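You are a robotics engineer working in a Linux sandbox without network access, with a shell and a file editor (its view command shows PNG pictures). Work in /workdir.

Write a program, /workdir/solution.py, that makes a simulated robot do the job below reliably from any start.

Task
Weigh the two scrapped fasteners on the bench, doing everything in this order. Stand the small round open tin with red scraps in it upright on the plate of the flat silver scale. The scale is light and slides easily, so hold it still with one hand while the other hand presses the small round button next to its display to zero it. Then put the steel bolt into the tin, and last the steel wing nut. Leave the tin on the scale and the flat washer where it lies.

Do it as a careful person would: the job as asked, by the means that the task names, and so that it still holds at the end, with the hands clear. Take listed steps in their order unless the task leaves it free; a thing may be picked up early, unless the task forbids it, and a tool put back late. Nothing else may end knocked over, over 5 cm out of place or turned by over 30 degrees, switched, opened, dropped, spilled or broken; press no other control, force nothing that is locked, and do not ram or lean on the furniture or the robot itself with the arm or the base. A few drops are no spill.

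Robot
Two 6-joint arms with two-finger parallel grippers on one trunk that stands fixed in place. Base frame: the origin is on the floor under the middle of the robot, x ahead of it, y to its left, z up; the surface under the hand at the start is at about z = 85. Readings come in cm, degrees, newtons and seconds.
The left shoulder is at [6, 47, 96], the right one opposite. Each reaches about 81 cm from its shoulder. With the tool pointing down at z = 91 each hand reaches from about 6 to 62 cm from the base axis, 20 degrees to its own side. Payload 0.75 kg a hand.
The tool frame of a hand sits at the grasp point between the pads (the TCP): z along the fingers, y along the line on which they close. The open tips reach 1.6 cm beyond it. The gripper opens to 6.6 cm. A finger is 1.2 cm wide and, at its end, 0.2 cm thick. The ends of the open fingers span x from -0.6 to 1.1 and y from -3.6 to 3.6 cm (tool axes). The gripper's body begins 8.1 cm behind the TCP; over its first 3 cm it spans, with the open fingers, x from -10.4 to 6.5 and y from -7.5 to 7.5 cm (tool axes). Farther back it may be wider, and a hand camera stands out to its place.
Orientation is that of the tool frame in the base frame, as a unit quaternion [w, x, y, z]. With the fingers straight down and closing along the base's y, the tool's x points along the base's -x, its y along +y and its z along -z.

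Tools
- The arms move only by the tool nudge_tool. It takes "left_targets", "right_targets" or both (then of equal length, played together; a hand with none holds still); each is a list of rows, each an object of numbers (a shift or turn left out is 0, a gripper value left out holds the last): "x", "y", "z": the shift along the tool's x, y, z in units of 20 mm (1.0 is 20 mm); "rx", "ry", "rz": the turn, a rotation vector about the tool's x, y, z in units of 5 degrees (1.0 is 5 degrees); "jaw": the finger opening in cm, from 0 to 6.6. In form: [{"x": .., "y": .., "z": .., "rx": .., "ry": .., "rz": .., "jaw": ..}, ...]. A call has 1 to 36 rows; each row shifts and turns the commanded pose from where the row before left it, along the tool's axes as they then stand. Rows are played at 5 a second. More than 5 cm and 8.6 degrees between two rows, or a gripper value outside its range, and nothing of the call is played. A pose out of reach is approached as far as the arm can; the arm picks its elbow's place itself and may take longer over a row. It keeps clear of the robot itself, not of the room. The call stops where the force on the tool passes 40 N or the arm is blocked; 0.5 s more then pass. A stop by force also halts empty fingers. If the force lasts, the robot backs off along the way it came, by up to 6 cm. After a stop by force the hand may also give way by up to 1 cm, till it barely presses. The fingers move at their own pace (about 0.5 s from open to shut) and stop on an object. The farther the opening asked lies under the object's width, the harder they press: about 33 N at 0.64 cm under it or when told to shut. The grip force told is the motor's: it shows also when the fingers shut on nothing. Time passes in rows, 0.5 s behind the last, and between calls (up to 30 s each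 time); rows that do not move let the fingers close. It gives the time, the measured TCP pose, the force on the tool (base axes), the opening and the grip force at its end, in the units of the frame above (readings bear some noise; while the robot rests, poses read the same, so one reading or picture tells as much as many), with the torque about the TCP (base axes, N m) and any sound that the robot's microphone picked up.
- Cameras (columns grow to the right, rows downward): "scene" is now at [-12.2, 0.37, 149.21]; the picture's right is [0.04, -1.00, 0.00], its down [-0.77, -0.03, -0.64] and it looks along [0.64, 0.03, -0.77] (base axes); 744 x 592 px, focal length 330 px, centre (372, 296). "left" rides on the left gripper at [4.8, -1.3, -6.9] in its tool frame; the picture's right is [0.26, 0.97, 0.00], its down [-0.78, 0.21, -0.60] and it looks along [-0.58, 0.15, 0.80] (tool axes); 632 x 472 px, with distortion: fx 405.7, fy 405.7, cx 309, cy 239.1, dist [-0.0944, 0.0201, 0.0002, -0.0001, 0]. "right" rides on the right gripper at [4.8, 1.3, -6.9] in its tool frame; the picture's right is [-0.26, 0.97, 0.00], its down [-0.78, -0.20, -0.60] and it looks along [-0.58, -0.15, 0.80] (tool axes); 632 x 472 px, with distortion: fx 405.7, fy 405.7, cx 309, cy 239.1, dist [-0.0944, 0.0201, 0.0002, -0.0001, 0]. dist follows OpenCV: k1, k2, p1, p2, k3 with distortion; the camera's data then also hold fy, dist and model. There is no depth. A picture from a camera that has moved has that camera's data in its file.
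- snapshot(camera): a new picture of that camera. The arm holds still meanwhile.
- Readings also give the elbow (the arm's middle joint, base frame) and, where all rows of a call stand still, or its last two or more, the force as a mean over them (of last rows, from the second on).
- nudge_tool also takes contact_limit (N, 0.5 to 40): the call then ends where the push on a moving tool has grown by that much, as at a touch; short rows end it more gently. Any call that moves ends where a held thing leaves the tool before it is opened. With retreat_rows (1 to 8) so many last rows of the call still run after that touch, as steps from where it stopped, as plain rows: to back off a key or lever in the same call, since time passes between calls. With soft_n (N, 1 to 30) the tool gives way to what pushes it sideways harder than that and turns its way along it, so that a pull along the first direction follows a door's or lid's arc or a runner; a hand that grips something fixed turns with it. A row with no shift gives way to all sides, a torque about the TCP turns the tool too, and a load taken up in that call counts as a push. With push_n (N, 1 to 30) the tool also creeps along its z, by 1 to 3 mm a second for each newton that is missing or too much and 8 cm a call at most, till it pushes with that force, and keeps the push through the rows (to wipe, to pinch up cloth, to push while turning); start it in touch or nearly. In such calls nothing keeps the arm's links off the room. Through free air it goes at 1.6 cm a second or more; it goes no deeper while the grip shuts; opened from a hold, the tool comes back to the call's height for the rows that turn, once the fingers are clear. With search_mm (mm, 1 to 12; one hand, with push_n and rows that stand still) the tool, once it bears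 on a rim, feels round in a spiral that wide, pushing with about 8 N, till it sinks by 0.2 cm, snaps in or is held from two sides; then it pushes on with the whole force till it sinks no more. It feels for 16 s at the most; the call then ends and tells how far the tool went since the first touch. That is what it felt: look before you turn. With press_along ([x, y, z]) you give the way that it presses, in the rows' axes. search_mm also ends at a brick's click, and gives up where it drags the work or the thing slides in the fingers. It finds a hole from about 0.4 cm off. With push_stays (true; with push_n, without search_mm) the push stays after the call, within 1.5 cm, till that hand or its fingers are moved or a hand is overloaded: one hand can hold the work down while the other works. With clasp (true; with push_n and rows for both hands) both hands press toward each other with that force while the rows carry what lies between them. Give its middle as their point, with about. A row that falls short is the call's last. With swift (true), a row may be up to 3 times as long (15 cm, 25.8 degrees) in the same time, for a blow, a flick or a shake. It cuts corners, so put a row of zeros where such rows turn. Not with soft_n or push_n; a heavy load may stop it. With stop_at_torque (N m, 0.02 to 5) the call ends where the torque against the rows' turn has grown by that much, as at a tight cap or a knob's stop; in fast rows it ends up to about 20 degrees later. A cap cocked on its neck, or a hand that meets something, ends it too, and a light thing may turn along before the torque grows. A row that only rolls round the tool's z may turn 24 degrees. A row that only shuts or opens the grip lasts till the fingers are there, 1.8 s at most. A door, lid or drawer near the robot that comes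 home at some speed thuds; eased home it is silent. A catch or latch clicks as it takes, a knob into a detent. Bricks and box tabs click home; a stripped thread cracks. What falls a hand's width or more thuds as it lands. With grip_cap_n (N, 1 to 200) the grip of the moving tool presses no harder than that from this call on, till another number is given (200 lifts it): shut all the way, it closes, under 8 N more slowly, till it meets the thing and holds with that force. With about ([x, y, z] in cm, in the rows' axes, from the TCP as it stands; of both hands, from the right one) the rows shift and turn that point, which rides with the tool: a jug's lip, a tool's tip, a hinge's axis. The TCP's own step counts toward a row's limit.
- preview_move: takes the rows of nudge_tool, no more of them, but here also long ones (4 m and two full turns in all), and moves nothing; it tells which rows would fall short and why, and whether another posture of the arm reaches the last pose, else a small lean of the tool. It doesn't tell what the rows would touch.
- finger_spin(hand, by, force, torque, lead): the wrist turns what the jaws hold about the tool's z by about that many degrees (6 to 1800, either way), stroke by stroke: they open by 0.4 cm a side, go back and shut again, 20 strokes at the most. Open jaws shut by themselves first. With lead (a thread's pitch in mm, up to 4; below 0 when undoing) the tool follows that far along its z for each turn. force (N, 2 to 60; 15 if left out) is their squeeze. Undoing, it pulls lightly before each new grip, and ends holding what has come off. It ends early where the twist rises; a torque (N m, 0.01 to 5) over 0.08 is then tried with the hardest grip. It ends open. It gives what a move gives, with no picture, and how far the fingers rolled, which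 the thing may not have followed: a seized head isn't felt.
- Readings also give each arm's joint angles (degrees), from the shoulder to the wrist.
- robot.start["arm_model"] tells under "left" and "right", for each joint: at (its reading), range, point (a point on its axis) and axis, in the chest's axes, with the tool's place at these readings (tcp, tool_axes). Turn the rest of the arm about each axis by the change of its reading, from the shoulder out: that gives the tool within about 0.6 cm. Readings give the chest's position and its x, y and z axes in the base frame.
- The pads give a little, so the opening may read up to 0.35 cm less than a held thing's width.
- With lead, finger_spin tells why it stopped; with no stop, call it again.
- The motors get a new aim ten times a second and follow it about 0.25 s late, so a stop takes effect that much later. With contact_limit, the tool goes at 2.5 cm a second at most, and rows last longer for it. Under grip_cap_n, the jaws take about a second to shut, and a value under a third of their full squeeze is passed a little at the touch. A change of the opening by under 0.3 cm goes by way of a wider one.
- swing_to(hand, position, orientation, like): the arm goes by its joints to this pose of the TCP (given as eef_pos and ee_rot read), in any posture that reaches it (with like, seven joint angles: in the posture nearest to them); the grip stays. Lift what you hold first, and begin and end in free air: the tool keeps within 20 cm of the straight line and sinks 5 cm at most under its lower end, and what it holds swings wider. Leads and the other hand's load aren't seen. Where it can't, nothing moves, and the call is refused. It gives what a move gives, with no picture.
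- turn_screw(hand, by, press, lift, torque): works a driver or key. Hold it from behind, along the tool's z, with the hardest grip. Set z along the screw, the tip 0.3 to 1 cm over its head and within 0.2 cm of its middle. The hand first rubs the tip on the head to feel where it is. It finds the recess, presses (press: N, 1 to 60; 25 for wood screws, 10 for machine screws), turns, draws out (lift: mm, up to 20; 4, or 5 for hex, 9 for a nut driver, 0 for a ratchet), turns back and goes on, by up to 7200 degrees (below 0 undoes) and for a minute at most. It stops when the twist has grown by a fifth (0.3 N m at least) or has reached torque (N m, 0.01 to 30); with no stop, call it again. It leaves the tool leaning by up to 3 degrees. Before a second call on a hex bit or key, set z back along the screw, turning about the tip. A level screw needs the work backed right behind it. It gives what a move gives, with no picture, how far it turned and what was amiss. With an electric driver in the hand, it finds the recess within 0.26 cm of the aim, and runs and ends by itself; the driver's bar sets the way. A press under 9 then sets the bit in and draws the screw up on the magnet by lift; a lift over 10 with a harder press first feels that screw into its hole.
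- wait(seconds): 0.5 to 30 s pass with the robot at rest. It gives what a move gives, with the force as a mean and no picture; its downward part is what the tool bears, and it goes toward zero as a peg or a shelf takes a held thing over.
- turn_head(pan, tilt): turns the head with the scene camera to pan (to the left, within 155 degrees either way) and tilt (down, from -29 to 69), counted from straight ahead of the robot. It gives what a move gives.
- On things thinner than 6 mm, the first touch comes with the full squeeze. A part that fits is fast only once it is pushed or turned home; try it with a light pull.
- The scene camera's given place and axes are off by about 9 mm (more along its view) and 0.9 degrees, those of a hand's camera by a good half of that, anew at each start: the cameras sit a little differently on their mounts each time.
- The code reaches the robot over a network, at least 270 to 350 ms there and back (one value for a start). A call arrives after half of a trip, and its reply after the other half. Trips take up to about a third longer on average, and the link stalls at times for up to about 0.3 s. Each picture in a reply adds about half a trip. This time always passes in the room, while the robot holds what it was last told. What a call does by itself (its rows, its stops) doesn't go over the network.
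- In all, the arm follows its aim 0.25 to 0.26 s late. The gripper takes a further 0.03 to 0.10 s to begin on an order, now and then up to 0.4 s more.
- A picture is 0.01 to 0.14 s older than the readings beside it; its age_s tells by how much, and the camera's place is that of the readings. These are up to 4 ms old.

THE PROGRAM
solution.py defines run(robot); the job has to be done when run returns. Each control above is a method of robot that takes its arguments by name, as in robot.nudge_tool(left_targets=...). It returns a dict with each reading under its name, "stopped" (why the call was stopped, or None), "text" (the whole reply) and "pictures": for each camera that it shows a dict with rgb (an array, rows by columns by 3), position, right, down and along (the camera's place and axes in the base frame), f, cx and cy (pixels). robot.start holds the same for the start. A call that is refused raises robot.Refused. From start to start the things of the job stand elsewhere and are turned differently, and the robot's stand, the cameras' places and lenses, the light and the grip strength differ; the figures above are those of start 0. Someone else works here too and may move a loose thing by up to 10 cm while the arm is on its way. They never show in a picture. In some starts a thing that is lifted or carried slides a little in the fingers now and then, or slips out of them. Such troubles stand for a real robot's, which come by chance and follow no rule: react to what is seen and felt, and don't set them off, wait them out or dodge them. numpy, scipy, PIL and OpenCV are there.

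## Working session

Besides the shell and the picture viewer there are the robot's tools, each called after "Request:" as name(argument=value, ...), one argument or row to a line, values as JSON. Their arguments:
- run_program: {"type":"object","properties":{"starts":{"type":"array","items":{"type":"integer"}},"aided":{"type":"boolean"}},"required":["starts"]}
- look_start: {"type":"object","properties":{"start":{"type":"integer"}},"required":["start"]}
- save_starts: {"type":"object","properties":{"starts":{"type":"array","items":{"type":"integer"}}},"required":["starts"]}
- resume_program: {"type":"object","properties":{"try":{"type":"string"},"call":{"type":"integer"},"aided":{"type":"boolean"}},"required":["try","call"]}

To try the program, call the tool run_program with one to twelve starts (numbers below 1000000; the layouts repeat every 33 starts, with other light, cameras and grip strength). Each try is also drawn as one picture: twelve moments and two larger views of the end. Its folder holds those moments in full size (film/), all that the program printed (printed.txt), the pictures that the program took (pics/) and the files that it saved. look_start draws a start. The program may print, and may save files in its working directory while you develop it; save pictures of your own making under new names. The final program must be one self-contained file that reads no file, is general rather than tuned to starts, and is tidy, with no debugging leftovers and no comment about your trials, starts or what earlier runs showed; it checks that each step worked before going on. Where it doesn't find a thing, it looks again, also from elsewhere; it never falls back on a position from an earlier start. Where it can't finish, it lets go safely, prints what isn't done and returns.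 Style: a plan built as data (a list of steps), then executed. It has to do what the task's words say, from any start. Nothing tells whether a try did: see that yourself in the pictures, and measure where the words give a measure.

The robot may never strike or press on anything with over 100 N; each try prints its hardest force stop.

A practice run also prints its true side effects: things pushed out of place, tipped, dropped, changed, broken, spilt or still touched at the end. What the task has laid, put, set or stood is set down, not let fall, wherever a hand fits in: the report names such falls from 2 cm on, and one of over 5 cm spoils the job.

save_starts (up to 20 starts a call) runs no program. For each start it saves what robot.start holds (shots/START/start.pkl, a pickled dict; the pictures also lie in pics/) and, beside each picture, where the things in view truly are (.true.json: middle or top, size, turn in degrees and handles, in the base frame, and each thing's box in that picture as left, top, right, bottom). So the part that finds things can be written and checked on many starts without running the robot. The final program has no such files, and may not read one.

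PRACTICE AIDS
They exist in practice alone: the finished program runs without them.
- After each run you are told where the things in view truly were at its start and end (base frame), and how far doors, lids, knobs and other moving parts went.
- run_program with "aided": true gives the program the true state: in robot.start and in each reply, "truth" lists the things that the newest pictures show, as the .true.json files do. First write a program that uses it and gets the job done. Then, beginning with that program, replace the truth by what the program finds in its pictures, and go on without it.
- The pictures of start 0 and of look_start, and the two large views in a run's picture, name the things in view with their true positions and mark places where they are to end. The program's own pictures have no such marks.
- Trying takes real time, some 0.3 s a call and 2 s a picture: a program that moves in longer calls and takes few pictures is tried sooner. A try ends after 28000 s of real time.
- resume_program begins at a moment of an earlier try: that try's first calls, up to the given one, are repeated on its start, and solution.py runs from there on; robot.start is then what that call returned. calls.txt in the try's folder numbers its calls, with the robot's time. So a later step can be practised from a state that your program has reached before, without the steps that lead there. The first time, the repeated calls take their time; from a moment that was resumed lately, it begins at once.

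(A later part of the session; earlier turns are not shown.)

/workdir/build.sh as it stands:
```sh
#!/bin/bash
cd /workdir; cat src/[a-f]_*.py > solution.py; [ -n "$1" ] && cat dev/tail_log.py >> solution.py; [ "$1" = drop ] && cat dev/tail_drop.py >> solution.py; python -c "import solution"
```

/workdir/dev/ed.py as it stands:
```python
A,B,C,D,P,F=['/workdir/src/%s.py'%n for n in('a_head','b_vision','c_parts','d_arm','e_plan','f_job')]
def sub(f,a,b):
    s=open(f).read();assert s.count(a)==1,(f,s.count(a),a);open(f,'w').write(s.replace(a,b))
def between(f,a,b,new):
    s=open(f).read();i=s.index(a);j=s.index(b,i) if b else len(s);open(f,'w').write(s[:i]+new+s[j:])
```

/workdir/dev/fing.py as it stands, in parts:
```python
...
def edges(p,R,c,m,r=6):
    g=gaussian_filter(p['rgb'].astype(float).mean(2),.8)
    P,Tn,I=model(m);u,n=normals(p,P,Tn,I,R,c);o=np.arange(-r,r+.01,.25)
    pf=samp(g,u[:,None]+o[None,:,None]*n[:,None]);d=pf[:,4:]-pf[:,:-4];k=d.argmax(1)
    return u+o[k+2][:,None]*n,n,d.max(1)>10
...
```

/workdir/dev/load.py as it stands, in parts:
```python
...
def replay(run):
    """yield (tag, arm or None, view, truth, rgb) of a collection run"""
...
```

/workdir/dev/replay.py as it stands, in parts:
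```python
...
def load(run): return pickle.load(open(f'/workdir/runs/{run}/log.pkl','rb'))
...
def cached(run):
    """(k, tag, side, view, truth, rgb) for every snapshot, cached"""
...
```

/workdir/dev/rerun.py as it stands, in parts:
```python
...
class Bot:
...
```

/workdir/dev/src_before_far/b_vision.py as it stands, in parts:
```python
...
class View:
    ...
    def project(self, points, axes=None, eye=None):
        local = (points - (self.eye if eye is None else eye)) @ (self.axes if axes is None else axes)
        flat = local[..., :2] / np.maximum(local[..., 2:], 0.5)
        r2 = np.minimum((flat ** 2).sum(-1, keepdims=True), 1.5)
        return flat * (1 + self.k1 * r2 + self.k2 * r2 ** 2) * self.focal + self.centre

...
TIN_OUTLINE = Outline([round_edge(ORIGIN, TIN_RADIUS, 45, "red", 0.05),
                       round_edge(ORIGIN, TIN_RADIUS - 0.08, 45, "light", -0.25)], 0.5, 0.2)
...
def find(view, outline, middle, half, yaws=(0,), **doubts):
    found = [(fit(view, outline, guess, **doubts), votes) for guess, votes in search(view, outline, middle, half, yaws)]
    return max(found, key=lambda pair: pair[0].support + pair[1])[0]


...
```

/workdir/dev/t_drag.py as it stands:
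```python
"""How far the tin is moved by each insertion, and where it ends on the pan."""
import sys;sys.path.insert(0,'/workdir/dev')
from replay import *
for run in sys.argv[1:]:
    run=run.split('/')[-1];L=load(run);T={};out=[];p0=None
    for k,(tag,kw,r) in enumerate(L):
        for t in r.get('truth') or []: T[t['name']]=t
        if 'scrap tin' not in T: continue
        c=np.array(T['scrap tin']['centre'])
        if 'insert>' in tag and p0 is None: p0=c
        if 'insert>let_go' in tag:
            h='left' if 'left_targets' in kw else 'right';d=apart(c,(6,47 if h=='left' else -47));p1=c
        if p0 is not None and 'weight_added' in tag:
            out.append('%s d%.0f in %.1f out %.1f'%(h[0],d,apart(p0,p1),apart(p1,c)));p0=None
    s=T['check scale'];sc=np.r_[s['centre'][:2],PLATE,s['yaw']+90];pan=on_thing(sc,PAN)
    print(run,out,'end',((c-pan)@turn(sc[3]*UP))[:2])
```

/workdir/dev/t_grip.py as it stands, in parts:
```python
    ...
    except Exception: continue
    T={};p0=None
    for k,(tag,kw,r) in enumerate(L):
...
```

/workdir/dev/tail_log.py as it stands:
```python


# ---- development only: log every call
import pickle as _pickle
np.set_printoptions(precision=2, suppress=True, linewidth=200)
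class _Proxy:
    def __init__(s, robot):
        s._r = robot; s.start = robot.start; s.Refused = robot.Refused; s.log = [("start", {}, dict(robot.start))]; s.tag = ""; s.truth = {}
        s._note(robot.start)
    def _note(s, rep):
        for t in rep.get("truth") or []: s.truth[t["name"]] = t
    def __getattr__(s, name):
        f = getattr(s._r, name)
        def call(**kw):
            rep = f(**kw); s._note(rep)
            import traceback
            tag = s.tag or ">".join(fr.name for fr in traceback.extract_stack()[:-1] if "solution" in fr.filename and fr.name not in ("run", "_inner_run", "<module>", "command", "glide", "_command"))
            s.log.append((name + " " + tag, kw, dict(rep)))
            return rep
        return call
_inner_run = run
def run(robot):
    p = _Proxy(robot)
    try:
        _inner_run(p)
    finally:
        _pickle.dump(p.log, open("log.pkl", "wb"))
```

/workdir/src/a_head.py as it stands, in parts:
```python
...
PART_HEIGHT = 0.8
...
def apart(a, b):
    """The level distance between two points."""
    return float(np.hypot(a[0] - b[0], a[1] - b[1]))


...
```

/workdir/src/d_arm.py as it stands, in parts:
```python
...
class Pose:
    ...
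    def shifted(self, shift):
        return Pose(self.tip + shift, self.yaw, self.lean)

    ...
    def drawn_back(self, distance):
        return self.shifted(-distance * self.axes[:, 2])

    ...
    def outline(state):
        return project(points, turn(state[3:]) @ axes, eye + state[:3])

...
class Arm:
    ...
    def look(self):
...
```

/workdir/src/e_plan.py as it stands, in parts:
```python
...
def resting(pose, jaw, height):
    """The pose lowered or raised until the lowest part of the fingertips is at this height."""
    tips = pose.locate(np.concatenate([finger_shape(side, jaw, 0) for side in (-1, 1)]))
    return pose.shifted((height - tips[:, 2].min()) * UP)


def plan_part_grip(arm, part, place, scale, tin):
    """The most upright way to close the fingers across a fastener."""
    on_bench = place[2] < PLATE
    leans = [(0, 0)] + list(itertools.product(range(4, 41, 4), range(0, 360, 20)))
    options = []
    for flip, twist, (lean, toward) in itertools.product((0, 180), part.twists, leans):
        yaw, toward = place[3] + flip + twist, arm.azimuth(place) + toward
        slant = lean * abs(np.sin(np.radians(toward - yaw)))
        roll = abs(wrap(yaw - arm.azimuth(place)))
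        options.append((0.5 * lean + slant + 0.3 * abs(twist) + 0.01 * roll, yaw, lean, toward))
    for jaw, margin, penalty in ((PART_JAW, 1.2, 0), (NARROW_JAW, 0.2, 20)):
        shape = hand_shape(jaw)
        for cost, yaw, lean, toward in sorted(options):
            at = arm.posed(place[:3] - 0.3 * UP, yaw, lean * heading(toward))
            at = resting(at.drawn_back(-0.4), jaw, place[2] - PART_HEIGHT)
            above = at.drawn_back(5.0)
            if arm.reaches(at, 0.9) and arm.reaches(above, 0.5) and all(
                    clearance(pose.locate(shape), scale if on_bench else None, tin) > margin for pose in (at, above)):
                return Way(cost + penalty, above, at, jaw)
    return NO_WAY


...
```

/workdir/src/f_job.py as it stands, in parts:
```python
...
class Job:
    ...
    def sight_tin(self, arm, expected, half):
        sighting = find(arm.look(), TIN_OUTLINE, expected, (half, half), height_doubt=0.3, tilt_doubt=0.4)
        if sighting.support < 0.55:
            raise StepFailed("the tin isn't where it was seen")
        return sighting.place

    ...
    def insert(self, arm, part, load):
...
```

```bash
cd /workdir && sed -i 's/^    T={};p0=None$/    T={};p0=None;aim=np.full(3,np.nan)/' dev/t_grip.py && python dev/t_grip.py runs/01[0-9]_* runs/020_* runs/02[6-9]_* runs/03[01]_* 2>&1 | tail -50
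```

```text
200 r olt d48 lean37 slant28 y.o0.6 push0.0 creep0.2 gap0.00>0.00 tilt172>172
200 r olt d48 lean37 slant28 y.o0.6 push0.0 creep0.2 gap0.00>0.00 tilt172>172
378 r nut d66 lean25 slant23 y.o0.9 push0.9 creep0.3 gap0.41>0.00 tilt0>6
345 r nut d66 lean24 slant22 y.o0.9 push0.6 creep0.6 gap0.00>0.00 tilt0>90
279 r nut d65 lean24 slant22 y.o0.9 push0.3 creep0.3 gap1.23>1.14 tilt0>6
t81 r nut d66 lean24 slant22 y.o0.9 push1.1 creepnan gap0.00>0.00 tilt0>0
208 r nut d50 lean22 slant17 y.o0.3 push-0.4 creep0.3 gap1.15>1.15 tilt0>16
219 r olt d57 lean16 slant12 y.o0.5 push0.2 creep0.1 gap0.83>0.84 tilt60>58
119 l nut d65 lean27 slant11 y.o0.9 push0.2 creepnan gap1.35>1.31 tilt0>3
t81 r nut d65 lean27 slant11 y.o0.8 push0.2 creepnan gap0.80>0.80 tilt90>103
228 l nut d51 lean10 slant9 y.o0.2 push-0.1 creep0.1 gap1.17>1.17 tilt0>10
251 l olt d60 lean8 slant8 y.o0.9 push-0.2 creep-0.1 gap0.84>0.84 tilt0>1
378 r nut d67 lean33 slant8 y.o0.5 push0.1 creep0.3 gap1.35>1.35 tilt90>124
193 r nut d60 lean9 slant7 y.o1.0 push0.1 creep-0.1 gap1.17>1.17 tilt0>5
189 l nut d60 lean7 slant7 y.o1.0 push0.1 creep0.1 gap1.15>1.15 tilt0>6
248 r nut d51 lean9 slant7 y.o0.9 push-0.2 creep0.1 gap1.16>1.16 tilt0>4
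208 r olt d40 lean9 slant6 y.o0.0 push0.0 creep-0.2 gap0.83>0.83 tilt172>172
292 r nut d60 lean9 slant6 y.o1.0 push-0.1 creep0.1 gap1.18>1.18 tilt0>4
124 l olt d62 lean10 slant5 y.o0.1 push-0.2 creepnan gap0.85>0.85 tilt0>0
273 r nut d49 lean5 slant5 y.o0.0 push0.8 creep0.0 gap1.18>1.18 tilt0>1
289 l olt d64 lean18 slant4 y.o0.7 push0.1 creep0.4 gap0.86>0.86 tilt0>1
124 l nut d58 lean4 slant4 y.o0.9 push0.2 creepnan gap1.18>1.18 tilt0>2
174 r nut d49 lean5 slant4 y.o0.0 push-0.6 creep0.1 gap1.17>1.17 tilt0>2
267 r olt d28 lean5 slant4 y.o0.1 push0.5 creep0.1 gap0.84>0.84 tilt0>1
154 r nut d47 lean4 slant4 y.o0.3 push0.1 creepnan gap1.15>1.15 tilt0>0
148 l nut d53 lean4 slant4 y.o0.3 push0.5 creepnan gap1.16>1.16 tilt0>2
154 r olt d35 lean4 slant4 y.o0.4 push0.1 creep-0.0 gap0.83>0.83 tilt0>1
254 l olt d64 lean20 slant4 y.o0.2 push0.0 creep0.2 gap0.84>0.84 tilt0>0
154 r nut d47 lean4 slant4 y.o0.3 push-0.6 creep-0.0 gap1.18>1.18 tilt0>2
155 l olt d64 lean20 slant4 y.o0.2 push-0.1 creepnan gap0.83>0.83 tilt0>0
352 r nut d47 lean4 slant4 y.o0.3 push-0.4 creep0.1 gap1.17>1.15 tilt0>1
268 l nut d55 lean3 slant3 y.o0.8 push0.4 creep0.1 gap1.18>1.18 tilt0>2
234
```

```bash
cd /workdir && python - <<'E'
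import sys;sys.path.insert(0,'dev')
from ed import *
sub(P,'''            at = resting(at.drawn_back(-0.4), jaw, place[2] - PART_HEIGHT)
''','''            # The lower of two slanted fingers skids toward the fastener, so it starts farther off.
            at = at.drawn_back(-0.4).shifted(-1.3 * at.axes[2, 1] * at.axes[:, 1])
            at = resting(at, jaw, place[2] - PART_HEIGHT)
''')
E
./build.sh dev
```

```text
(no output)
```

Request:
run_program(
  starts=[345,378,411,444,446],
  aided=true,
)

```text
start 345: the program ran to its end; ended at 301 s after 157 calls; force stops 0; side effects: none; picture: runs/032_start345/film.png
truly, at the start (base frame, cm): scrap tin middle [44.2, 22.2, 88.5], turned 97.0 degrees; check scale pan top [53.2, -0.7, 86.8], turned -78.0 degrees; check scale middle [51.4, -1.1, 85.9], turned -78.0 degrees; check scale tare button middle [44.2, -8.3, 86.9], slid to -0.0 (shut 0.0, open 0.2); bolt middle [35.2, -31.5, 85.9], turned -177.0 degrees; wing nut middle [62.9, -15.6, 86.0], turned 123.0 degrees; washer middle [35.9, 20.0, 85.1], turned -90.0 degrees; used post cap middle [44.2, 22.2, 86.0], turned 97.0 degrees; used post cap middle [46.3, 21.9, 86.0], turned 97.0 degrees; right bench drawer middle [42.9, 5.0, 71.9], slid to 0.0 (shut 0.0, open 38.0)
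truly, at the end (base frame, cm): scrap tin middle [51.1, -1.7, 90.3], turned 81.0 degrees; check scale middle [51.4, -1.1, 85.9], turned -78.0 degrees; check scale tare button middle [44.2, -8.3, 86.9], slid to -0.0 (shut 0.0, open 0.2); wing nut middle [51.7, -1.3, 89.4], turned -137.0 degrees; washer middle [35.9, 20.0, 85.1], turned -90.0 degrees
truly, parts that move: check scale tare button slides from 0 (shut) to 2 (open) mm: -0 at the start, -0 to 2 on the way, -0 at the end; right bench drawer slides from 0 (shut) to 380 (open) mm: 0 at the start, 0 to 0 on the way, 0 at the end; lane dial turns from -135 (shut) to 135 (open) degrees: -135 at the start, -135 to -135 on the way, -135 at the end; power switch of the date coder turns from 8 (shut) to -8 (open) degrees: 8 at the start, 8 to 8 on the way, 8 at the end; direction dial turns from -40 (shut) to 40 (open) degrees: 40 at the start, 40 to 40 on the way, 40 at the end; START key slides from 0 (shut) to 5 (open) mm: -0 at the start, -0 to -0 on the way, -0 at the end; clamp dial turns from -40 (shut) to 40 (open) degrees: -40 at the start, -40 to -40 on the way, -40 at the end; STOP key slides from 0 (shut) to 5 (open) mm: -0 at the start, -0 to -0 on the way, -0 at the end
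Done: stand the tin on the scale
Done: hold the scale and zero it
Done: put the bolt into the tin
Done: put the wing nut into the tin
Done: leave the tin on the scale with the hands clear

start 378: the program ran to its end; ended at 292 s after 158 calls; force stops 0; side effects: none; picture: runs/032_start378/film.png
truly, at the start (base frame, cm): scrap tin middle [44.2, 22.2, 88.5], turned 97.0 degrees; check scale pan top [53.2, -0.7, 86.8], turned -78.0 degrees; check scale middle [51.4, -1.1, 85.9], turned -78.0 degrees; check scale tare button middle [44.2, -8.3, 86.9], slid to -0.0 (shut 0.0, open 0.2); bolt middle [35.2, -31.5, 85.9], turned -177.0 degrees; wing nut middle [62.9, -15.6, 86.0], turned 123.0 degrees; washer middle [35.9, 20.0, 85.1], turned -90.0 degrees; used post cap middle [44.2, 22.2, 86.0], turned 97.0 degrees; used post cap middle [46.3, 21.9, 86.0], turned 97.0 degrees; right bench drawer middle [42.9, 5.0, 71.9], slid to 0.0 (shut 0.0, open 38.0)
truly, at the end (base frame, cm): scrap tin middle [50.7, -1.4, 90.3], turned 81.0 degrees; check scale middle [51.4, -1.1, 85.9], turned -78.0 degrees; check scale tare button middle [44.2, -8.3, 86.9], slid to -0.0 (shut 0.0, open 0.2); wing nut middle [52.3, -1.6, 88.0], turned -142.0 degrees; washer middle [35.9, 20.0, 85.1], turned -90.0 degrees
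truly, parts that move: check scale tare button slides from 0 (shut) to 2 (open) mm: -0 at the start, -0 to 2 on the way, -0 at the end; right bench drawer slides from 0 (shut) to 380 (open) mm: 0 at the start, 0 to 0 on the way, 0 at the end; lane dial turns from -135 (shut) to 135 (open) degrees: -135 at the start, -135 to -135 on the way, -135 at the end; power switch of the date coder turns from 8 (shut) to -8 (open) degrees: 8 at the start, 8 to 8 on the way, 8 at the end; direction dial turns from -40 (shut) to 40 (open) degrees: 40 at the start, 40 to 40 on the way, 40 at the end; START key slides from 0 (shut) to 5 (open) mm: -0 at the start, -0 to -0 on the way, -0 at the end; clamp dial turns from -40 (shut) to 40 (open) degrees: -40 at the start, -40 to -40 on the way, -40 at the end; main switch of the conveyor turns from -40 (shut) to 40 (open) degrees: -40 at the start, -40 to -40 on the way, -40 at the end
Done: stand the tin on the scale
Done: hold the scale and zero it
Done: put the bolt into the tin
Done: put the wing nut into the tin
Done: leave the tin on the scale with the hands clear

start 411: the program ran to its end; ended at 287 s after 152 calls; force stops 0; side effects: none; picture: runs/032_start411/film.png
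truly, at the start (base frame, cm): scrap tin middle [44.2, 22.2, 88.5], turned 97.0 degrees; check scale pan top [53.2, -0.7, 86.8], turned -78.0 degrees; check scale middle [51.4, -1.1, 85.9], turned -78.0 degrees; check scale tare button middle [44.2, -8.3, 86.9], slid to -0.0 (shut 0.0, open 0.2); bolt middle [35.2, -31.5, 85.9], turned -177.0 degrees; wing nut middle [62.9, -15.6, 86.0], turned 123.0 degrees; washer middle [35.9, 20.0, 85.1], turned -90.0 degrees; used post cap middle [44.2, 22.2, 86.0], turned 97.0 degrees; used post cap middle [46.3, 21.9, 86.0], turned 97.0 degrees; right bench drawer middle [42.9, 5.0, 71.9], slid to 0.0 (shut 0.0, open 38.0)
truly, at the end (base frame, cm): scrap tin middle [50.8, -1.6, 90.3], turned 79.0 degrees; check scale middle [51.4, -1.1, 85.9], turned -78.0 degrees; check scale tare button middle [44.2, -8.3, 86.9], slid to -0.0 (shut 0.0, open 0.2); washer middle [35.9, 20.0, 85.1], turned -90.0 degrees
truly, parts that move: check scale tare button slides from 0 (shut) to 2 (open) mm: -0 at the start, -0 to 2 on the way, -0 at the end; right bench drawer slides from 0 (shut) to 380 (open) mm: 0 at the start, 0 to 0 on the way, 0 at the end; lane dial turns from -135 (shut) to 135 (open) degrees: -135 at the start, -135 to -135 on the way, -135 at the end; power switch of the date coder turns from 8 (shut) to -8 (open) degrees: 8 at the start, 8 to 8 on the way, 8 at the end; direction dial turns from -40 (shut) to 40 (open) degrees: 40 at the start, 40 to 40 on the way, 40 at the end; START key slides from 0 (shut) to 5 (open) mm: -0 at the start, -0 to -0 on the way, -0 at the end; clamp dial turns from -40 (shut) to 40 (open) degrees: -40 at the start, -40 to -40 on the way, -40 at the end; STOP key slides from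 0 (shut) to 5 (open) mm: -0 at the start, -0 to -0 on the way, -0 at the end
Done: stand the tin on the scale
Done: hold the scale and zero it
Done: put the bolt into the tin
Done: put the wing nut into the tin
Done: leave the tin on the scale with the hands clear

start 444: the program ran to its end; ended at 353 s after 203 calls; force stops 0; side effects: none; picture: runs/032_start444/film.png
truly, at the start (base frame, cm): scrap tin middle [44.2, 22.2, 88.5], turned 97.0 degrees; check scale pan top [53.2, -0.7, 86.8], turned -78.0 degrees; check scale middle [51.4, -1.1, 85.9], turned -78.0 degrees; check scale tare button middle [44.2, -8.3, 86.9], slid to -0.0 (shut 0.0, open 0.2); bolt middle [35.2, -31.5, 85.9], turned -177.0 degrees; wing nut middle [62.9, -15.6, 86.0], turned 123.0 degrees; washer middle [35.9, 20.0, 85.1], turned -90.0 degrees; used post cap middle [44.2, 22.2, 86.0], turned 97.0 degrees; used post cap middle [46.3, 21.9, 86.0], turned 97.0 degrees
truly, at the end (base frame, cm): scrap tin middle [50.5, -1.3, 90.3], turned 91.0 degrees; check scale middle [51.4, -1.1, 85.9], turned -78.0 degrees; check scale tare button middle [44.2, -8.3, 86.9], slid to -0.0 (shut 0.0, open 0.2); wing nut middle [49.5, -0.8, 89.2], turned -157.0 degrees; washer middle [35.9, 20.0, 85.1], turned -90.0 degrees
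truly, parts that move: check scale tare button slides from 0 (shut) to 2 (open) mm: -0 at the start, -0 to 2 on the way, -0 at the end; right bench drawer slides from 0 (shut) to 380 (open) mm: 0 at the start, 0 to 0 on the way, 0 at the end; lane dial turns from -135 (shut) to 135 (open) degrees: -135 at the start, -135 to -135 on the way, -135 at the end; power switch of the date coder turns from 8 (shut) to -8 (open) degrees: 8 at the start, 8 to 8 on the way, 8 at the end; direction dial turns from -40 (shut) to 40 (open) degrees: 40 at the start, 40 to 40 on the way, 40 at the end; START key slides from 0 (shut) to 5 (open) mm: -0 at the start, -0 to -0 on the way, -0 at the end; clamp dial turns from -40 (shut) to 40 (open) degrees: -40 at the start, -40 to -40 on the way, -40 at the end; STOP key slides from 0 (shut) to 5 (open) mm: -0 at the start, -0 to -0 on the way, -0 at the end
Trying to stand the tin on the scale: the tin isn't where it was seen
Trying to stand the tin on the scale: the tin isn't where it was seen
Trying to stand the tin on the scale: the tin isn't where it was seen
Trying to stand the tin on the scale: the tin isn't where it was seen
Done: stand the tin on the scale
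Done: hold the scale and zero it
Done: put the bolt into the tin
Done: put the wing nut into the tin
Done: leave the tin on the scale with the hands clear

start 446: the program ran to its end; ended at 288 s after 166 calls; force stops 3, the hardest at 40 N; side effects: none; picture: runs/032_start446/film.png
truly, at the start (base frame, cm): scrap tin middle [24.3, 23.2, 88.5], turned -176.0 degrees; check scale pan top [56.1, 0.4, 86.8], turned -98.0 degrees; check scale middle [54.3, 0.6, 85.9], turned -98.0 degrees; check scale tare button middle [45.0, -3.7, 86.9], slid to -0.0 (shut 0.0, open 0.2); bolt middle [27.7, -35.0, 85.9], turned 61.0 degrees; wing nut middle [38.1, -18.0, 86.0], turned 7.0 degrees; washer middle [27.0, 11.7, 85.1], turned -90.0 degrees; used post cap middle [23.8, 21.2, 86.0], turned -176.0 degrees; used post cap middle [24.3, 23.2, 86.0], turned -176.0 degrees; used post cap middle [24.8, 25.2, 86.0], turned -176.0 degrees; right bench drawer middle [37.9, 5.0, 71.9], slid to 0.0 (shut 0.0, open 38.0)
truly, at the end (base frame, cm): scrap tin middle [54.4, 1.0, 90.3], turned 179.0 degrees; check scale middle [54.3, 0.6, 85.9], turned -98.0 degrees; check scale tare button middle [45.1, -3.7, 86.9], slid to -0.0 (shut 0.0, open 0.2); dark tray middle [61.5, 48.0, 87.5], turned -88.0 degrees
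truly, parts that move: check scale tare button slides from 0 (shut) to 2 (open) mm: -0 at the start, -0 to 2 on the way, -0 at the end; right bench drawer slides from 0 (shut) to 380 (open) mm: 0 at the start, 0 to 0 on the way, 0 at the end; power switch of the date coder turns from 8 (shut) to -8 (open) degrees: 8 at the start, 8 to 8 on the way, 8 at the end; lane dial turns from -135 (shut) to 135 (open) degrees: -135 at the start, -135 to -135 on the way, -135 at the end; direction dial turns from -40 (shut) to 40 (open) degrees: 40 at the start, 40 to 40 on the way, 40 at the end; lever of the date coder turns from 90 (shut) to 0 (open) degrees: 90 at the start, 90 to 90 on the way, 90 at the end; clamp dial turns from -40 (shut) to 40 (open) degrees: -40 at the start, -40 to -40 on the way, -40 at the end
Done: stand the tin on the scale
Done: hold the scale and zero it
Done: put the bolt into the tin
Done: put the wing nut into the tin
Done: leave the tin on the scale with the hands clear
```

```bash
cd /workdir && python dev/audit.py runs/032_*; python dev/t_drag.py runs/032_*; python dev/t_grip.py runs/032_* | head -8
```

```text
start345 21:gripl 0.39 z89.3 L27 | 31:down z90.7 L27 | 63:click | 92:gripr 0.82 z85.0 L1 | 106:in z90.0 L23 | 130:gripr 1.17 z85.5 L27 | 149:in z89.8 L23 | END olt:IN nut:IN
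start378 20:gripl 0.30 z88.9 L26 | 30:down z90.7 L26 | 66:click | 96:gripr 0.84 z85.0 L1 | 110:in z89.8 L23 | 110:bolt->[50.3 -0.9 88.9] | 135:gripr 1.22 z85.5 L28 | 150:in z90.0 L24 | 150:g nut->[52.3 -1.6 88. ] | END olt:IN nut:IN
start411 20:gripl 0.32 z89.1 L26 | 30:down z90.7 L26 | 62:click | 91:gripr 0.84 z85.0 L1 | 104:in z89.8 L23 | 104:bolt->[51.6 -2.3 88. ] | 129:gripr 1.22 z85.5 L23 | 144:in z89.7 L23 | 144:g nut->[49.4 -1.6 88. ] | END olt:IN nut:IN
start444 68:gripl 0.48 z89.0 L30 | 79:down z90.7 L29 | 108:click | 138:gripr 0.84 z85.0 L1 | 152:in z89.6 L23 | 152:bolt->[51.4 -1.7 88.1] | 178:gripr 1.32 z85.3 L27 | 179:GAP 1.15 z85.3 | 195:in z89.8 L23 | 195:g nut->[49.5 -0.8 89.2] | END olt:IN nut:IN
start446 18:gripl 0.44 z88.8 L26 | 29:down z90.3 L26 | 62:click | 96:gripr 0.84 z85.1 L2 | 103:STOP[insert>move 40N] | 105:STOP[insert>move 40N] | 112:in z91.6 L34 | 112:bolt->[55.9  0.  88.7] | 137:gripr 1.17 z85.1 L1 | 156:in z91.4 L34 | 157:STOP[insert>move 40N] | END olt:IN nut:IN
032_start345 ['r d64 in 0.1 out 0.0', 'r d64 in 0.0 out 0.0'] end [-2.22 -0.52]
032_start378 ['r d64 in 0.3 out 0.0', 'r d64 in 0.1 out 0.0'] end [-2.55 -0.15]
032_start411 ['r d64 in 0.0 out 0.0', 'r d64 in 0.4 out 0.0'] end [-2.49 -0.36]
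032_start444 ['r d64 in 0.2 out 0.0', 'r d64 in 0.2 out 0.0'] end [-2.72 -0.01]
032_start446 ['r d69 in 0.0 out 0.2', 'r d68 in 0.3 out 0.0'] end [-1.76  0.41]
411 r nut d65 lean23 slant22 y.o0.9 push0.2 creep0.6 gap1.22>1.16 tilt0>5
345 r nut d65 lean27 slant18 y.o0.9 push-0.3 creep-0.1 gap1.17>1.13 tilt0>8
378 r nut d65 lean28 slant18 y.o0.9 push-0.1 creep0.2 gap1.22>1.13 tilt0>4
444 r nut d65 lean27 slant11 y.o0.9 push-0.4 creep-0.1 gap1.32>1.15 tilt0>11
446 r nut d43 lean1 slant1 y.o0.6 push-0.5 creep-0.3 gap1.17>1.17 tilt0>2
444 r olt d33 lean1 slant0 y.o0.4 push-0.1 creep0.1 gap0.84>0.84 tilt0>1
446 r olt d25 lean2 slant0 y.o0.5 push-0.1 creep0.1 gap0.84>0.84 tilt0>1
345 r olt d33 lean1 slant0 y.o0.4 push0.1 creep0.2 gap0.82>0.82 tilt0>0
```

```bash
cd /workdir && cat > dev/t_444.py <<'E'
import sys;sys.path.insert(0,'/workdir/dev')
from rerun import *
L=load(sys.argv[1]);bot=Bot(L)
S=replay.S
orig=S['find'];ims=[]
def spy(view,outline,middle,half,*a,**k):
    r=orig(view,outline,middle,half,*a,**k)
    if outline is S['TIN_OUTLINE'] and view.tool is not None:
        t=np.array(bot.T['scrap tin']['centre'])
        print(bot.k,half,'exp',np.round(middle[:3],1),'got',np.round(r.place[:3],1),'sup %.2f'%r.support,'true',t)
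        im=L[bot.k][2]['pictures'];im=np.ascontiguousarray(list(im.values())[0]['rgb'][...,::-1])
        for q in view.project(r.place[:3]+outline.edges[0].points): cv2.circle(im,tuple(int(x) for x in q),2,(0,255,0),-1)
        ims.append(im)
        if len(ims)>=int(sys.argv[2]): raise End
    return r
S['find']=spy
try: S['run'](bot)
except End: pass
sel=[ims[int(i)] for i in sys.argv[3].split(',')]
cv2.imwrite('/workdir/pics/tin.png',np.hstack(sel))
E
timeout 550 python dev/t_444.py 032_start444 10 0,1,-1
```

```text
10 (12, 12) exp [43.6 20.7 92. ] got [43.5 21.7 91.8] sup 0.97 true [44.2 22.2 88.5]
15 (4, 4) exp [43.5 21.7 91.8] got [44.7 21.8 91.8] sup 0.52 true [44.2 22.2 88.5]
Trying to stand the tin on the scale: the tin isn't where it was seen
23 (12, 12) exp [43.6 20.7 92. ] got [43.5 21.7 91.7] sup 0.99 true [44.2 22.2 88.5]
27 (4, 4) exp [43.5 21.7 91.7] got [44.9 21.6 91.7] sup 0.36 true [44.2 22.2 88.5]
Trying to stand the tin on the scale: the tin isn't where it was seen
33 (12, 12) exp [43.6 20.7 92. ] got [43.4 21.7 91.7] sup 0.98 true [44.2 22.2 88.5]
37 (4, 4) exp [43.4 21.7 91.7] got [44.9 21.6 91.7] sup 0.37 true [44.2 22.2 88.5]
Trying to stand the tin on the scale: the tin isn't where it was seen
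44 (12, 12) exp [43.6 20.7 92. ] got [43.4 21.7 91.7] sup 0.98 true [44.2 22.2 88.5]
49 (4, 4) exp [43.4 21.7 91.7] got [44.9 21.6 91.7] sup 0.54 true [44.2 22.2 88.5]
Trying to stand the tin on the scale: the tin isn't where it was seen
57 (12, 12) exp [43.6 20.6 92. ] got [43.4 21.7 91.8] sup 0.99 true [44.2 22.2 88.5]
61 (4, 4) exp [43.4 21.7 91.8] got [44.9 21.6 91.7] sup 0.57 true [44.2 22.2 88.5]
```

View /workdir/pics/tin.png

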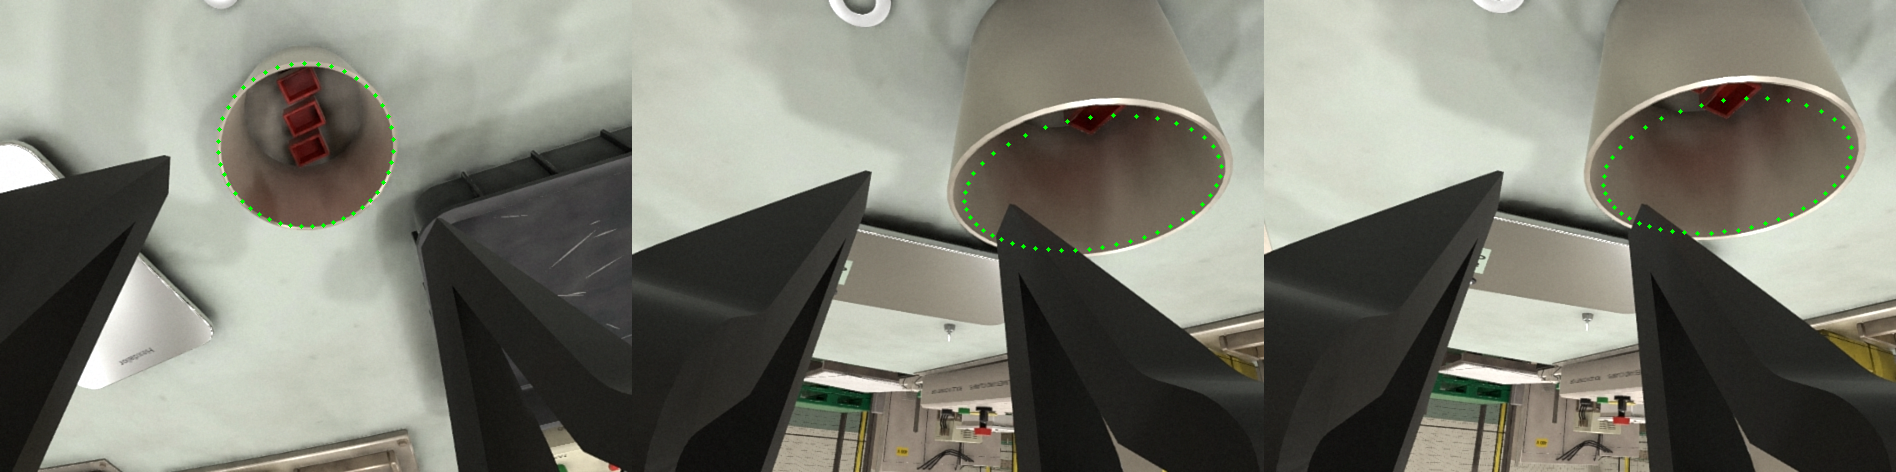

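```bash
cd /workdir && cat dev/looks.py dev/replay.py dev/t_tin2.py; ls runs/*/views2.pkl | wc -l; du -sh runs; df -h . | tail -1
```

```text
"""Tile the hand pictures of the calls whose tag holds a word: looks.py RUN word lo hi"""
import sys;sys.path.insert(0,'/workdir/dev')
from replay import *
L=load(sys.argv[1]);ims=[]
for k,(tag,kw,r) in enumerate(L):
    if tag.startswith('snapshot') and sys.argv[2] in tag and int(sys.argv[3])<=k<=int(sys.argv[4]):
        im=cv2.resize(r['pictures'][kw['camera']]['rgb'][...,::-1],(400,300),interpolation=cv2.INTER_AREA)
        cv2.putText(im,str(k)+kw['camera'][0],(0,25),0,.8,(255,0,255),2);ims.append(im);print(k,tag.split(' ')[-1].split('>')[1],end=' | ')
while len(ims)%3: ims.append(ims[0]*0)
cv2.imwrite('/workdir/pics/tin.png',np.vstack([np.hstack(ims[i:i+3]) for i in range(0,len(ims),3)]))
"""Replay a logged run through the current src code up to a divergence; collects views. Usage: from replay import *"""
import pickle,glob,numpy as np,cv2
np.set_printoptions(precision=2,suppress=True,linewidth=200)
S={}
for f in sorted(glob.glob('/workdir/src/[a-f]_*.py')): exec(compile(open(f).read(),f,'exec'),S)
globals().update({k:v for k,v in S.items() if not k.startswith('__')})
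def load(run): return pickle.load(open(f'/workdir/runs/{run}/log.pkl','rb'))
class Fake:
    class Refused(Exception): pass
    def __init__(s): s.rep=None
    def snapshot(s,camera): return s.rep
def views(run):
    """yield (index, tag, arm or None, view, truth) for every snapshot, with the arms calibrated as the program does"""
    L=load(run);fk=Fake();rd=dict(L[0][2]);arms={s:Arm(fk,rd,s) for s in('left','right')};truth={}
    for k,(tag,kw,r) in enumerate(L):
        for t in r.get('truth') or []: truth[t['name']]=t
        if tag.startswith('nudge'): rd.update(r)
        if tag.startswith('snapshot'):
            c=kw['camera']
            if c=='scene': yield k,tag,None,View(r['pictures']['scene']),truth;continue
            fk.rep=r;a=arms[c];v=a.look()
            if 'sight_scale' in tag or 'scale_views' in tag:
                t=truth['check scale'];e=np.r_[t['centre'][:2],PLATE,scale_yaw(t)]
                s=find(v,SCALE_OUTLINE,e,(13,13),e[3]+np.arange(-21,22,3),height_doubt=2.0,tilt_doubt=5.0)
                v.sighting=s
                if s.support>.55: v.scale=a.learn(v,s,PLATE)
            yield k,tag,a,v,truth
def scale_yaw(t): return t['yaw']+90
def cached(run):
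    """(k, tag, side, view, truth, rgb) for every snapshot, cached"""
    import os,copy
    fn=f'/workdir/runs/{run}/views2.pkl'
    if not os.path.exists(fn):
        L=load(run);out=[]
        for k,tag,a,v,T in views(run):
            rgb=L[k][2]['pictures'][a.side if a else 'scene']['rgb']
            out.append((k,tag,a and a.side,v.axes,v.eye,v.focal,v.centre,v.k1,v.k2,np.packbits(v.hidden>0),dict(T),rgb))
        pickle.dump(out,open(fn,'wb'))
    for k,tag,side,axes,eye,focal,centre,k1,k2,hid,T,rgb in pickle.load(open(fn,'rb')):
        def make(axes=axes,eye=eye,focal=focal,centre=centre,k1=k1,k2=k2,hid=hid,rgb=rgb):
            v=View(dict(rgb=rgb,right=axes[:,0],down=axes[:,1],along=axes[:,2],position=eye,f=focal[0],fy=focal[1],cx=centre[0],cy=centre[1],dist=(k1,k2)))
            v.hidden=np.unpackbits(hid)[:rgb.shape[0]*rgb.shape[1]].reshape(rgb.shape[:2]).astype(np.float32);return v
        yield k,tag,side,make,T,rgb
import sys;sys.path.insert(0,'/workdir/dev')
from replay import *
run=sys.argv[1];ks=[int(x) for x in sys.argv[2:]];L=load(run);ims=[]
for k,tag,a,v,T in views(run):
    if k in ks:
        t=T['scrap tin'];e=np.r_[t['centre'][:2],t['foot_top_z'][1],0]
        s=find(v,TIN_OUTLINE,e,(4,4),height_doubt=.3,tilt_doubt=.4)
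        g=level_grid(s.place[:3],(6,6),.03)
        px=v.project(g).astype(np.float32)
        im=cv2.remap(L[k][2]['pictures'][a.side]['rgb'][...,::-1],px[...,0],px[...,1],cv2.INTER_LINEAR)
        red=np.clip(np.nan_to_num(v.sample('red',g))*800+100,0,255).astype(np.uint8);red=np.dstack([red]*3)
        rays=trace(v,TIN_OUTLINE.edges[0],np.eye(3),s.place[:3],.4)
        P=crossing(v,v.eye+rays,s.place[2])
        for o in(im,red):
            cv2.circle(o,(200,200),int(4.4/.03),(255,255,0),1)
            for p in P[np.isfinite(P[:,0])]: cv2.circle(o,(int((p[1]-s.place[1])/.03+200),int((p[0]-s.place[0])/.03+200)),2,(0,0,255),-1)
        ims.append(np.vstack([im,red]));print(k,s.place-e,s.support)
    if k>max(ks):break
cv2.imwrite('/workdir/pics/tin.png',np.hstack(ims))
63
8.3G	runs
/dev/vda        252G   10G   72G  13% /
```

```bash
cd /workdir && cat > dev/t_rim.py <<'E'
import sys,time;sys.path.insert(0,'/workdir/dev')
from replay import *
from multiprocessing import Pool
def one(run):
    out=[]
    try:
        for k,tag,side,make,T,rgb in cached(run):
            if 'sight_tin' not in tag: continue
            v=make();t=T['scrap tin'];e=np.r_[t['centre'][:2],t['centre'][2]+3.5,0]
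            if t.get('tilt',0)>3: continue
            obl=np.degrees(np.arctan2(apart(v.eye,e),v.eye[2]-e[2]))
            res=[find(v,TIN_OUTLINE,e,(4,4),height_doubt=.3,tilt_doubt=.4)]
            for dz in (0,-0.9,0.9): res.append(find(v,TIN_OUTLINE,e+(0,0,dz,0),(4,4),height_doubt=1.0,tilt_doubt=1.5))
            out.append((run,k,tag.split('>')[-3],obl,np.linalg.norm(v.eye-e[:3]),[(s.place[:3]-e[:3],s.tilt,s.support) for s in res]))
    except Exception as ex: print(run,ex)
    return out
if __name__=='__main__':
    runs=[r.split('/')[-1] for r in sys.argv[1:]]
    R=sum(Pool(2).map(one,runs,1),[]);pickle.dump(R,open('dev/rim.pkl','wb'));print(len(R))
E
export OMP_NUM_THREADS=1 OPENBLAS_NUM_THREADS=1; time timeout 570 python dev/t_rim.py runs/020_* runs/02[6-9]_* runs/03[0-2]_*
```

```text
238
real	3m6.200s
user	5m30.744s
sys	0m6.599s
```

```bash
cd /workdir && python - <<'E'
import pickle,numpy as np
np.set_printoptions(precision=2,suppress=True,linewidth=200)
R=pickle.load(open('dev/rim.pkl','rb'))
for lo,hi in((0,25),(25,40),(40,50),(50,60),(60,90)):
    s=[r for r in R if lo<=r[3]<hi]
    if not s: continue
    S=np.array([[x[2] for x in r[5]] for r in s])
    print(lo,hi,len(s),'old',np.percentile(S[:,0],[0,10,50]),'loose',np.percentile(S[:,1],[0,10,50]),'best3',np.percentile(S[:,1:].max(1),[0,10,50]))
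for r in sorted(R,key=lambda r:r[5][0][2])[:24]:
    b=max(r[5][1:],key=lambda x:x[2])
    print(r[0][2:],r[1],r[2],'obl%.0f d%.0f'%(r[3],r[4]),'old',r[5][0][0],'%.2f'%r[5][0][2],'| loose %.2f'%r[5][1][2],'| best',b[0],b[1],'%.2f'%b[2])
E
```

```text
0 25 55 old [0.8  0.92 0.98] loose [0.31 0.91 0.99] best3 [0.82 0.95 1.  ]
25 40 115 old [0.5  0.89 0.97] loose [0.65 0.89 0.96] best3 [0.65 0.93 0.98]
40 50 30 old [0.8  0.86 0.93] loose [0.47 0.86 0.93] best3 [0.89 0.91 0.97]
50 60 37 old [0.83 0.89 0.95] loose [0.85 0.91 0.97] best3 [0.89 0.93 0.99]
60 90 1 old [1. 1. 1.] loose [0.96 0.96 0.96] best3 [1. 1. 1.]
1_start352 214 insert obl30 d11 old [ 2.53 -0.58  0.  ] 0.50 | loose 0.67 | best [1.27 0.4  0.37] [0.57 1.99] 0.78
0_start239 131 insert obl24 d9 old [-0.43  0.51  0.02] 0.80 | loose 0.75 | best [-0.58  0.32  0.17] [ 2.01 -0.19] 0.82
2_start378 103 insert obl43 d11 old [ 0.47  0.01 -0.03] 0.80 | loose 0.86 | best [ 0.27 -0.34  0.51] [-0.2   3.76] 0.96
0_start314 190 insert obl51 d12 old [ 0.52 -0.3   0.02] 0.83 | loose 0.90 | best [ 0.18 -0.56  0.37] [-1.64  2.26] 0.97
7_start271 155 insert obl48 d12 old [ 0.5  -0.9   0.05] 0.84 | loose 0.47 | best [ 0.34 -1.16  0.41] [-0.87  3.12] 0.89
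0_start239 94 insert obl23 d11 old [-0.52  0.34  0.05] 0.85 | loose 0.80 | best [-0.58  0.28  0.18] [-0.25 -0.51] 0.85
1_start352 139 insert obl29 d12 old [1.27 0.36 0.06] 0.85 | loose 0.82 | best [1.19 0.44 0.28] [1.08 1.3 ] 0.85
8_start283 137 insert obl38 d12 old [ 0.25  0.09 -0.01] 0.86 | loose 0.87 | best [ 0.05 -0.03  0.36] [-0.99  0.99] 0.89
8_start285 131 insert obl31 d12 old [0.05 0.29 0.01] 0.86 | loose 0.85 | best [-0.15  0.14  0.3 ] [-0.77 -1.07] 0.90
0_start380 103 insert obl46 d13 old [-0.15 -0.47 -0.02] 0.86 | loose 0.96 | best [-0.21 -0.62  0.16] [0.96 1.17] 0.96
1_start332 98 insert obl32 d12 old [ 0.47 -0.37  0.01] 0.86 | loose 0.88 | best [ 0.49 -0.4   0.13] [-0.5  2.6] 0.90
6_start257 159 insert obl41 d11 old [ 0.21 -0.17  0.05] 0.86 | loose 0.93 | best [ 0.21 -0.13  0.06] [-1.24  0.14] 0.93
7_start279 131 insert obl46 d11 old [ 1.02 -0.22  0.01] 0.87 | loose 0.95 | best [ 0.73 -0.5   0.41] [-0.78  1.64] 1.00
1_start380 229 insert obl51 d12 old [ 0.09 -0.44  0.03] 0.87 | loose 0.89 | best [ 0.09 -0.55  0.24] [0.04 2.42] 0.91
0_start242 149 insert obl22 d12 old [0.26 0.57 0.01] 0.88 | loose 0.93 | best [0.25 0.67 0.24] [-1.49  1.75] 0.93
6_start254 172 insert obl22 d13 old [ 0.12 -0.23  0.02] 0.88 | loose 0.90 | best [ 0.33 -0.33 -0.56] [0.17 0.22] 0.95
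8_start286 212 insert obl26 d11 old [1.48 0.27 0.  ] 0.88 | loose 0.98 | best [1.33 0.38 0.27] [-0.96  0.05] 0.98
9_start292 143 insert obl34 d11 old [ 0.18 -0.04  0.01] 0.88 | loose 0.96 | best [ 0.02 -0.23  0.3 ] [1.54 0.15] 0.96
1_start378 101 insert obl42 d11 old [ 0.79 -0.16 -0.  ] 0.88 | loose 0.90 | best [ 0.52 -0.48  0.45] [0.14 1.02] 0.94
1_start413 199 insert obl55 d10 old [ 0.33 -0.44  0.04] 0.88 | loose 0.89 | best [ 0.24 -0.53  0.16] [-0.56  0.77] 0.89
8_start271 133 insert obl52 d12 old [ 0.57 -0.87  0.06] 0.88 | loose 0.85 | best [ 0.3  -1.21  0.42] [-0.6   2.31] 0.90
0_start314 153 insert obl49 d13 old [ 0.66 -0.17  0.03] 0.88 | loose 0.93 | best [ 0.21 -0.58  0.59] [-0.81  2.75] 0.97
2_start411 136 insert obl44 d10 old [ 0.91 -0.18  0.02] 0.88 | loose 0.77 | best [ 0.83 -0.31  0.25] [-0.14  1.6 ] 0.93
1_start334 202 insert obl34 d12 old [-0.23 -1.04  0.  ] 0.88 | loose 1.04 | best [-0.44 -0.9   0.33] [0.33 0.33] 1.04
```

```bash
cd /workdir && python - <<'E'
import sys;sys.path.insert(0,'dev')
from ed import *
sub(F,'''        sighting = find(arm.look(), TIN_OUTLINE, expected, (half, half), height_doubt=0.3, tilt_doubt=0.4)
''','''        """The rim's place for this hand, which may be a little higher or lower than it reads."""
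        view = arm.look()
        sighting = max((find(view, TIN_OUTLINE, expected + (0, 0, rise, 0), (half, half), height_doubt=0.6,
                             tilt_doubt=1.2) for rise in (0.0, 0.8, -0.8)),
                       key=lambda found: found.support - 0.08 * abs(found.place[2] - expected[2]))
''')
E
./build.sh dev; timeout 550 python dev/t_444.py 032_start444 6 3,4,5
```

```text
10 (12, 12) exp [43.6 20.7 92. ] got [43.5 21.7 91.8] sup 1.00 true [44.2 22.2 88.5]
10 (12, 12) exp [43.6 20.7 92.8] got [43.5 21.7 91.8] sup 1.00 true [44.2 22.2 88.5]
10 (12, 12) exp [43.6 20.7 91.2] got [43.7 21.6 91.2] sup 0.97 true [44.2 22.2 88.5]
15 (4, 4) exp [43.5 21.7 91.8] got [44.4 21.8 91.9] sup 0.84 true [44.2 22.2 88.5]
15 (4, 4) exp [43.5 21.7 92.6] got [43.6 22.4 92.5] sup 1.00 true [44.2 22.2 88.5]
15 (4, 4) exp [43.5 21.7 91. ] got [44.7 20.4 91. ] sup 0.51 true [44.2 22.2 88.5]
```

View /workdir/pics/tin.png

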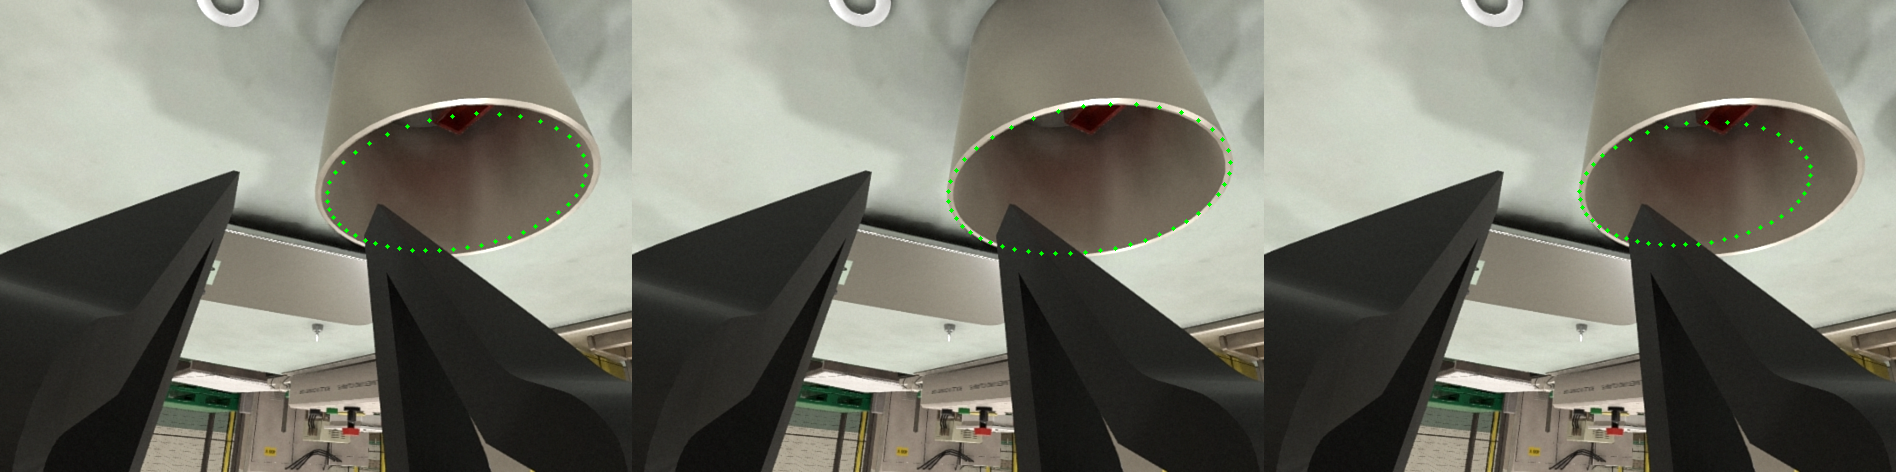

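```bash
cd /workdir && sed -i 's/found.support - 0.08 \* abs/found.support - 0.05 * abs/' src/f_job.py && ./build.sh dev
```

```text
(no output)
```

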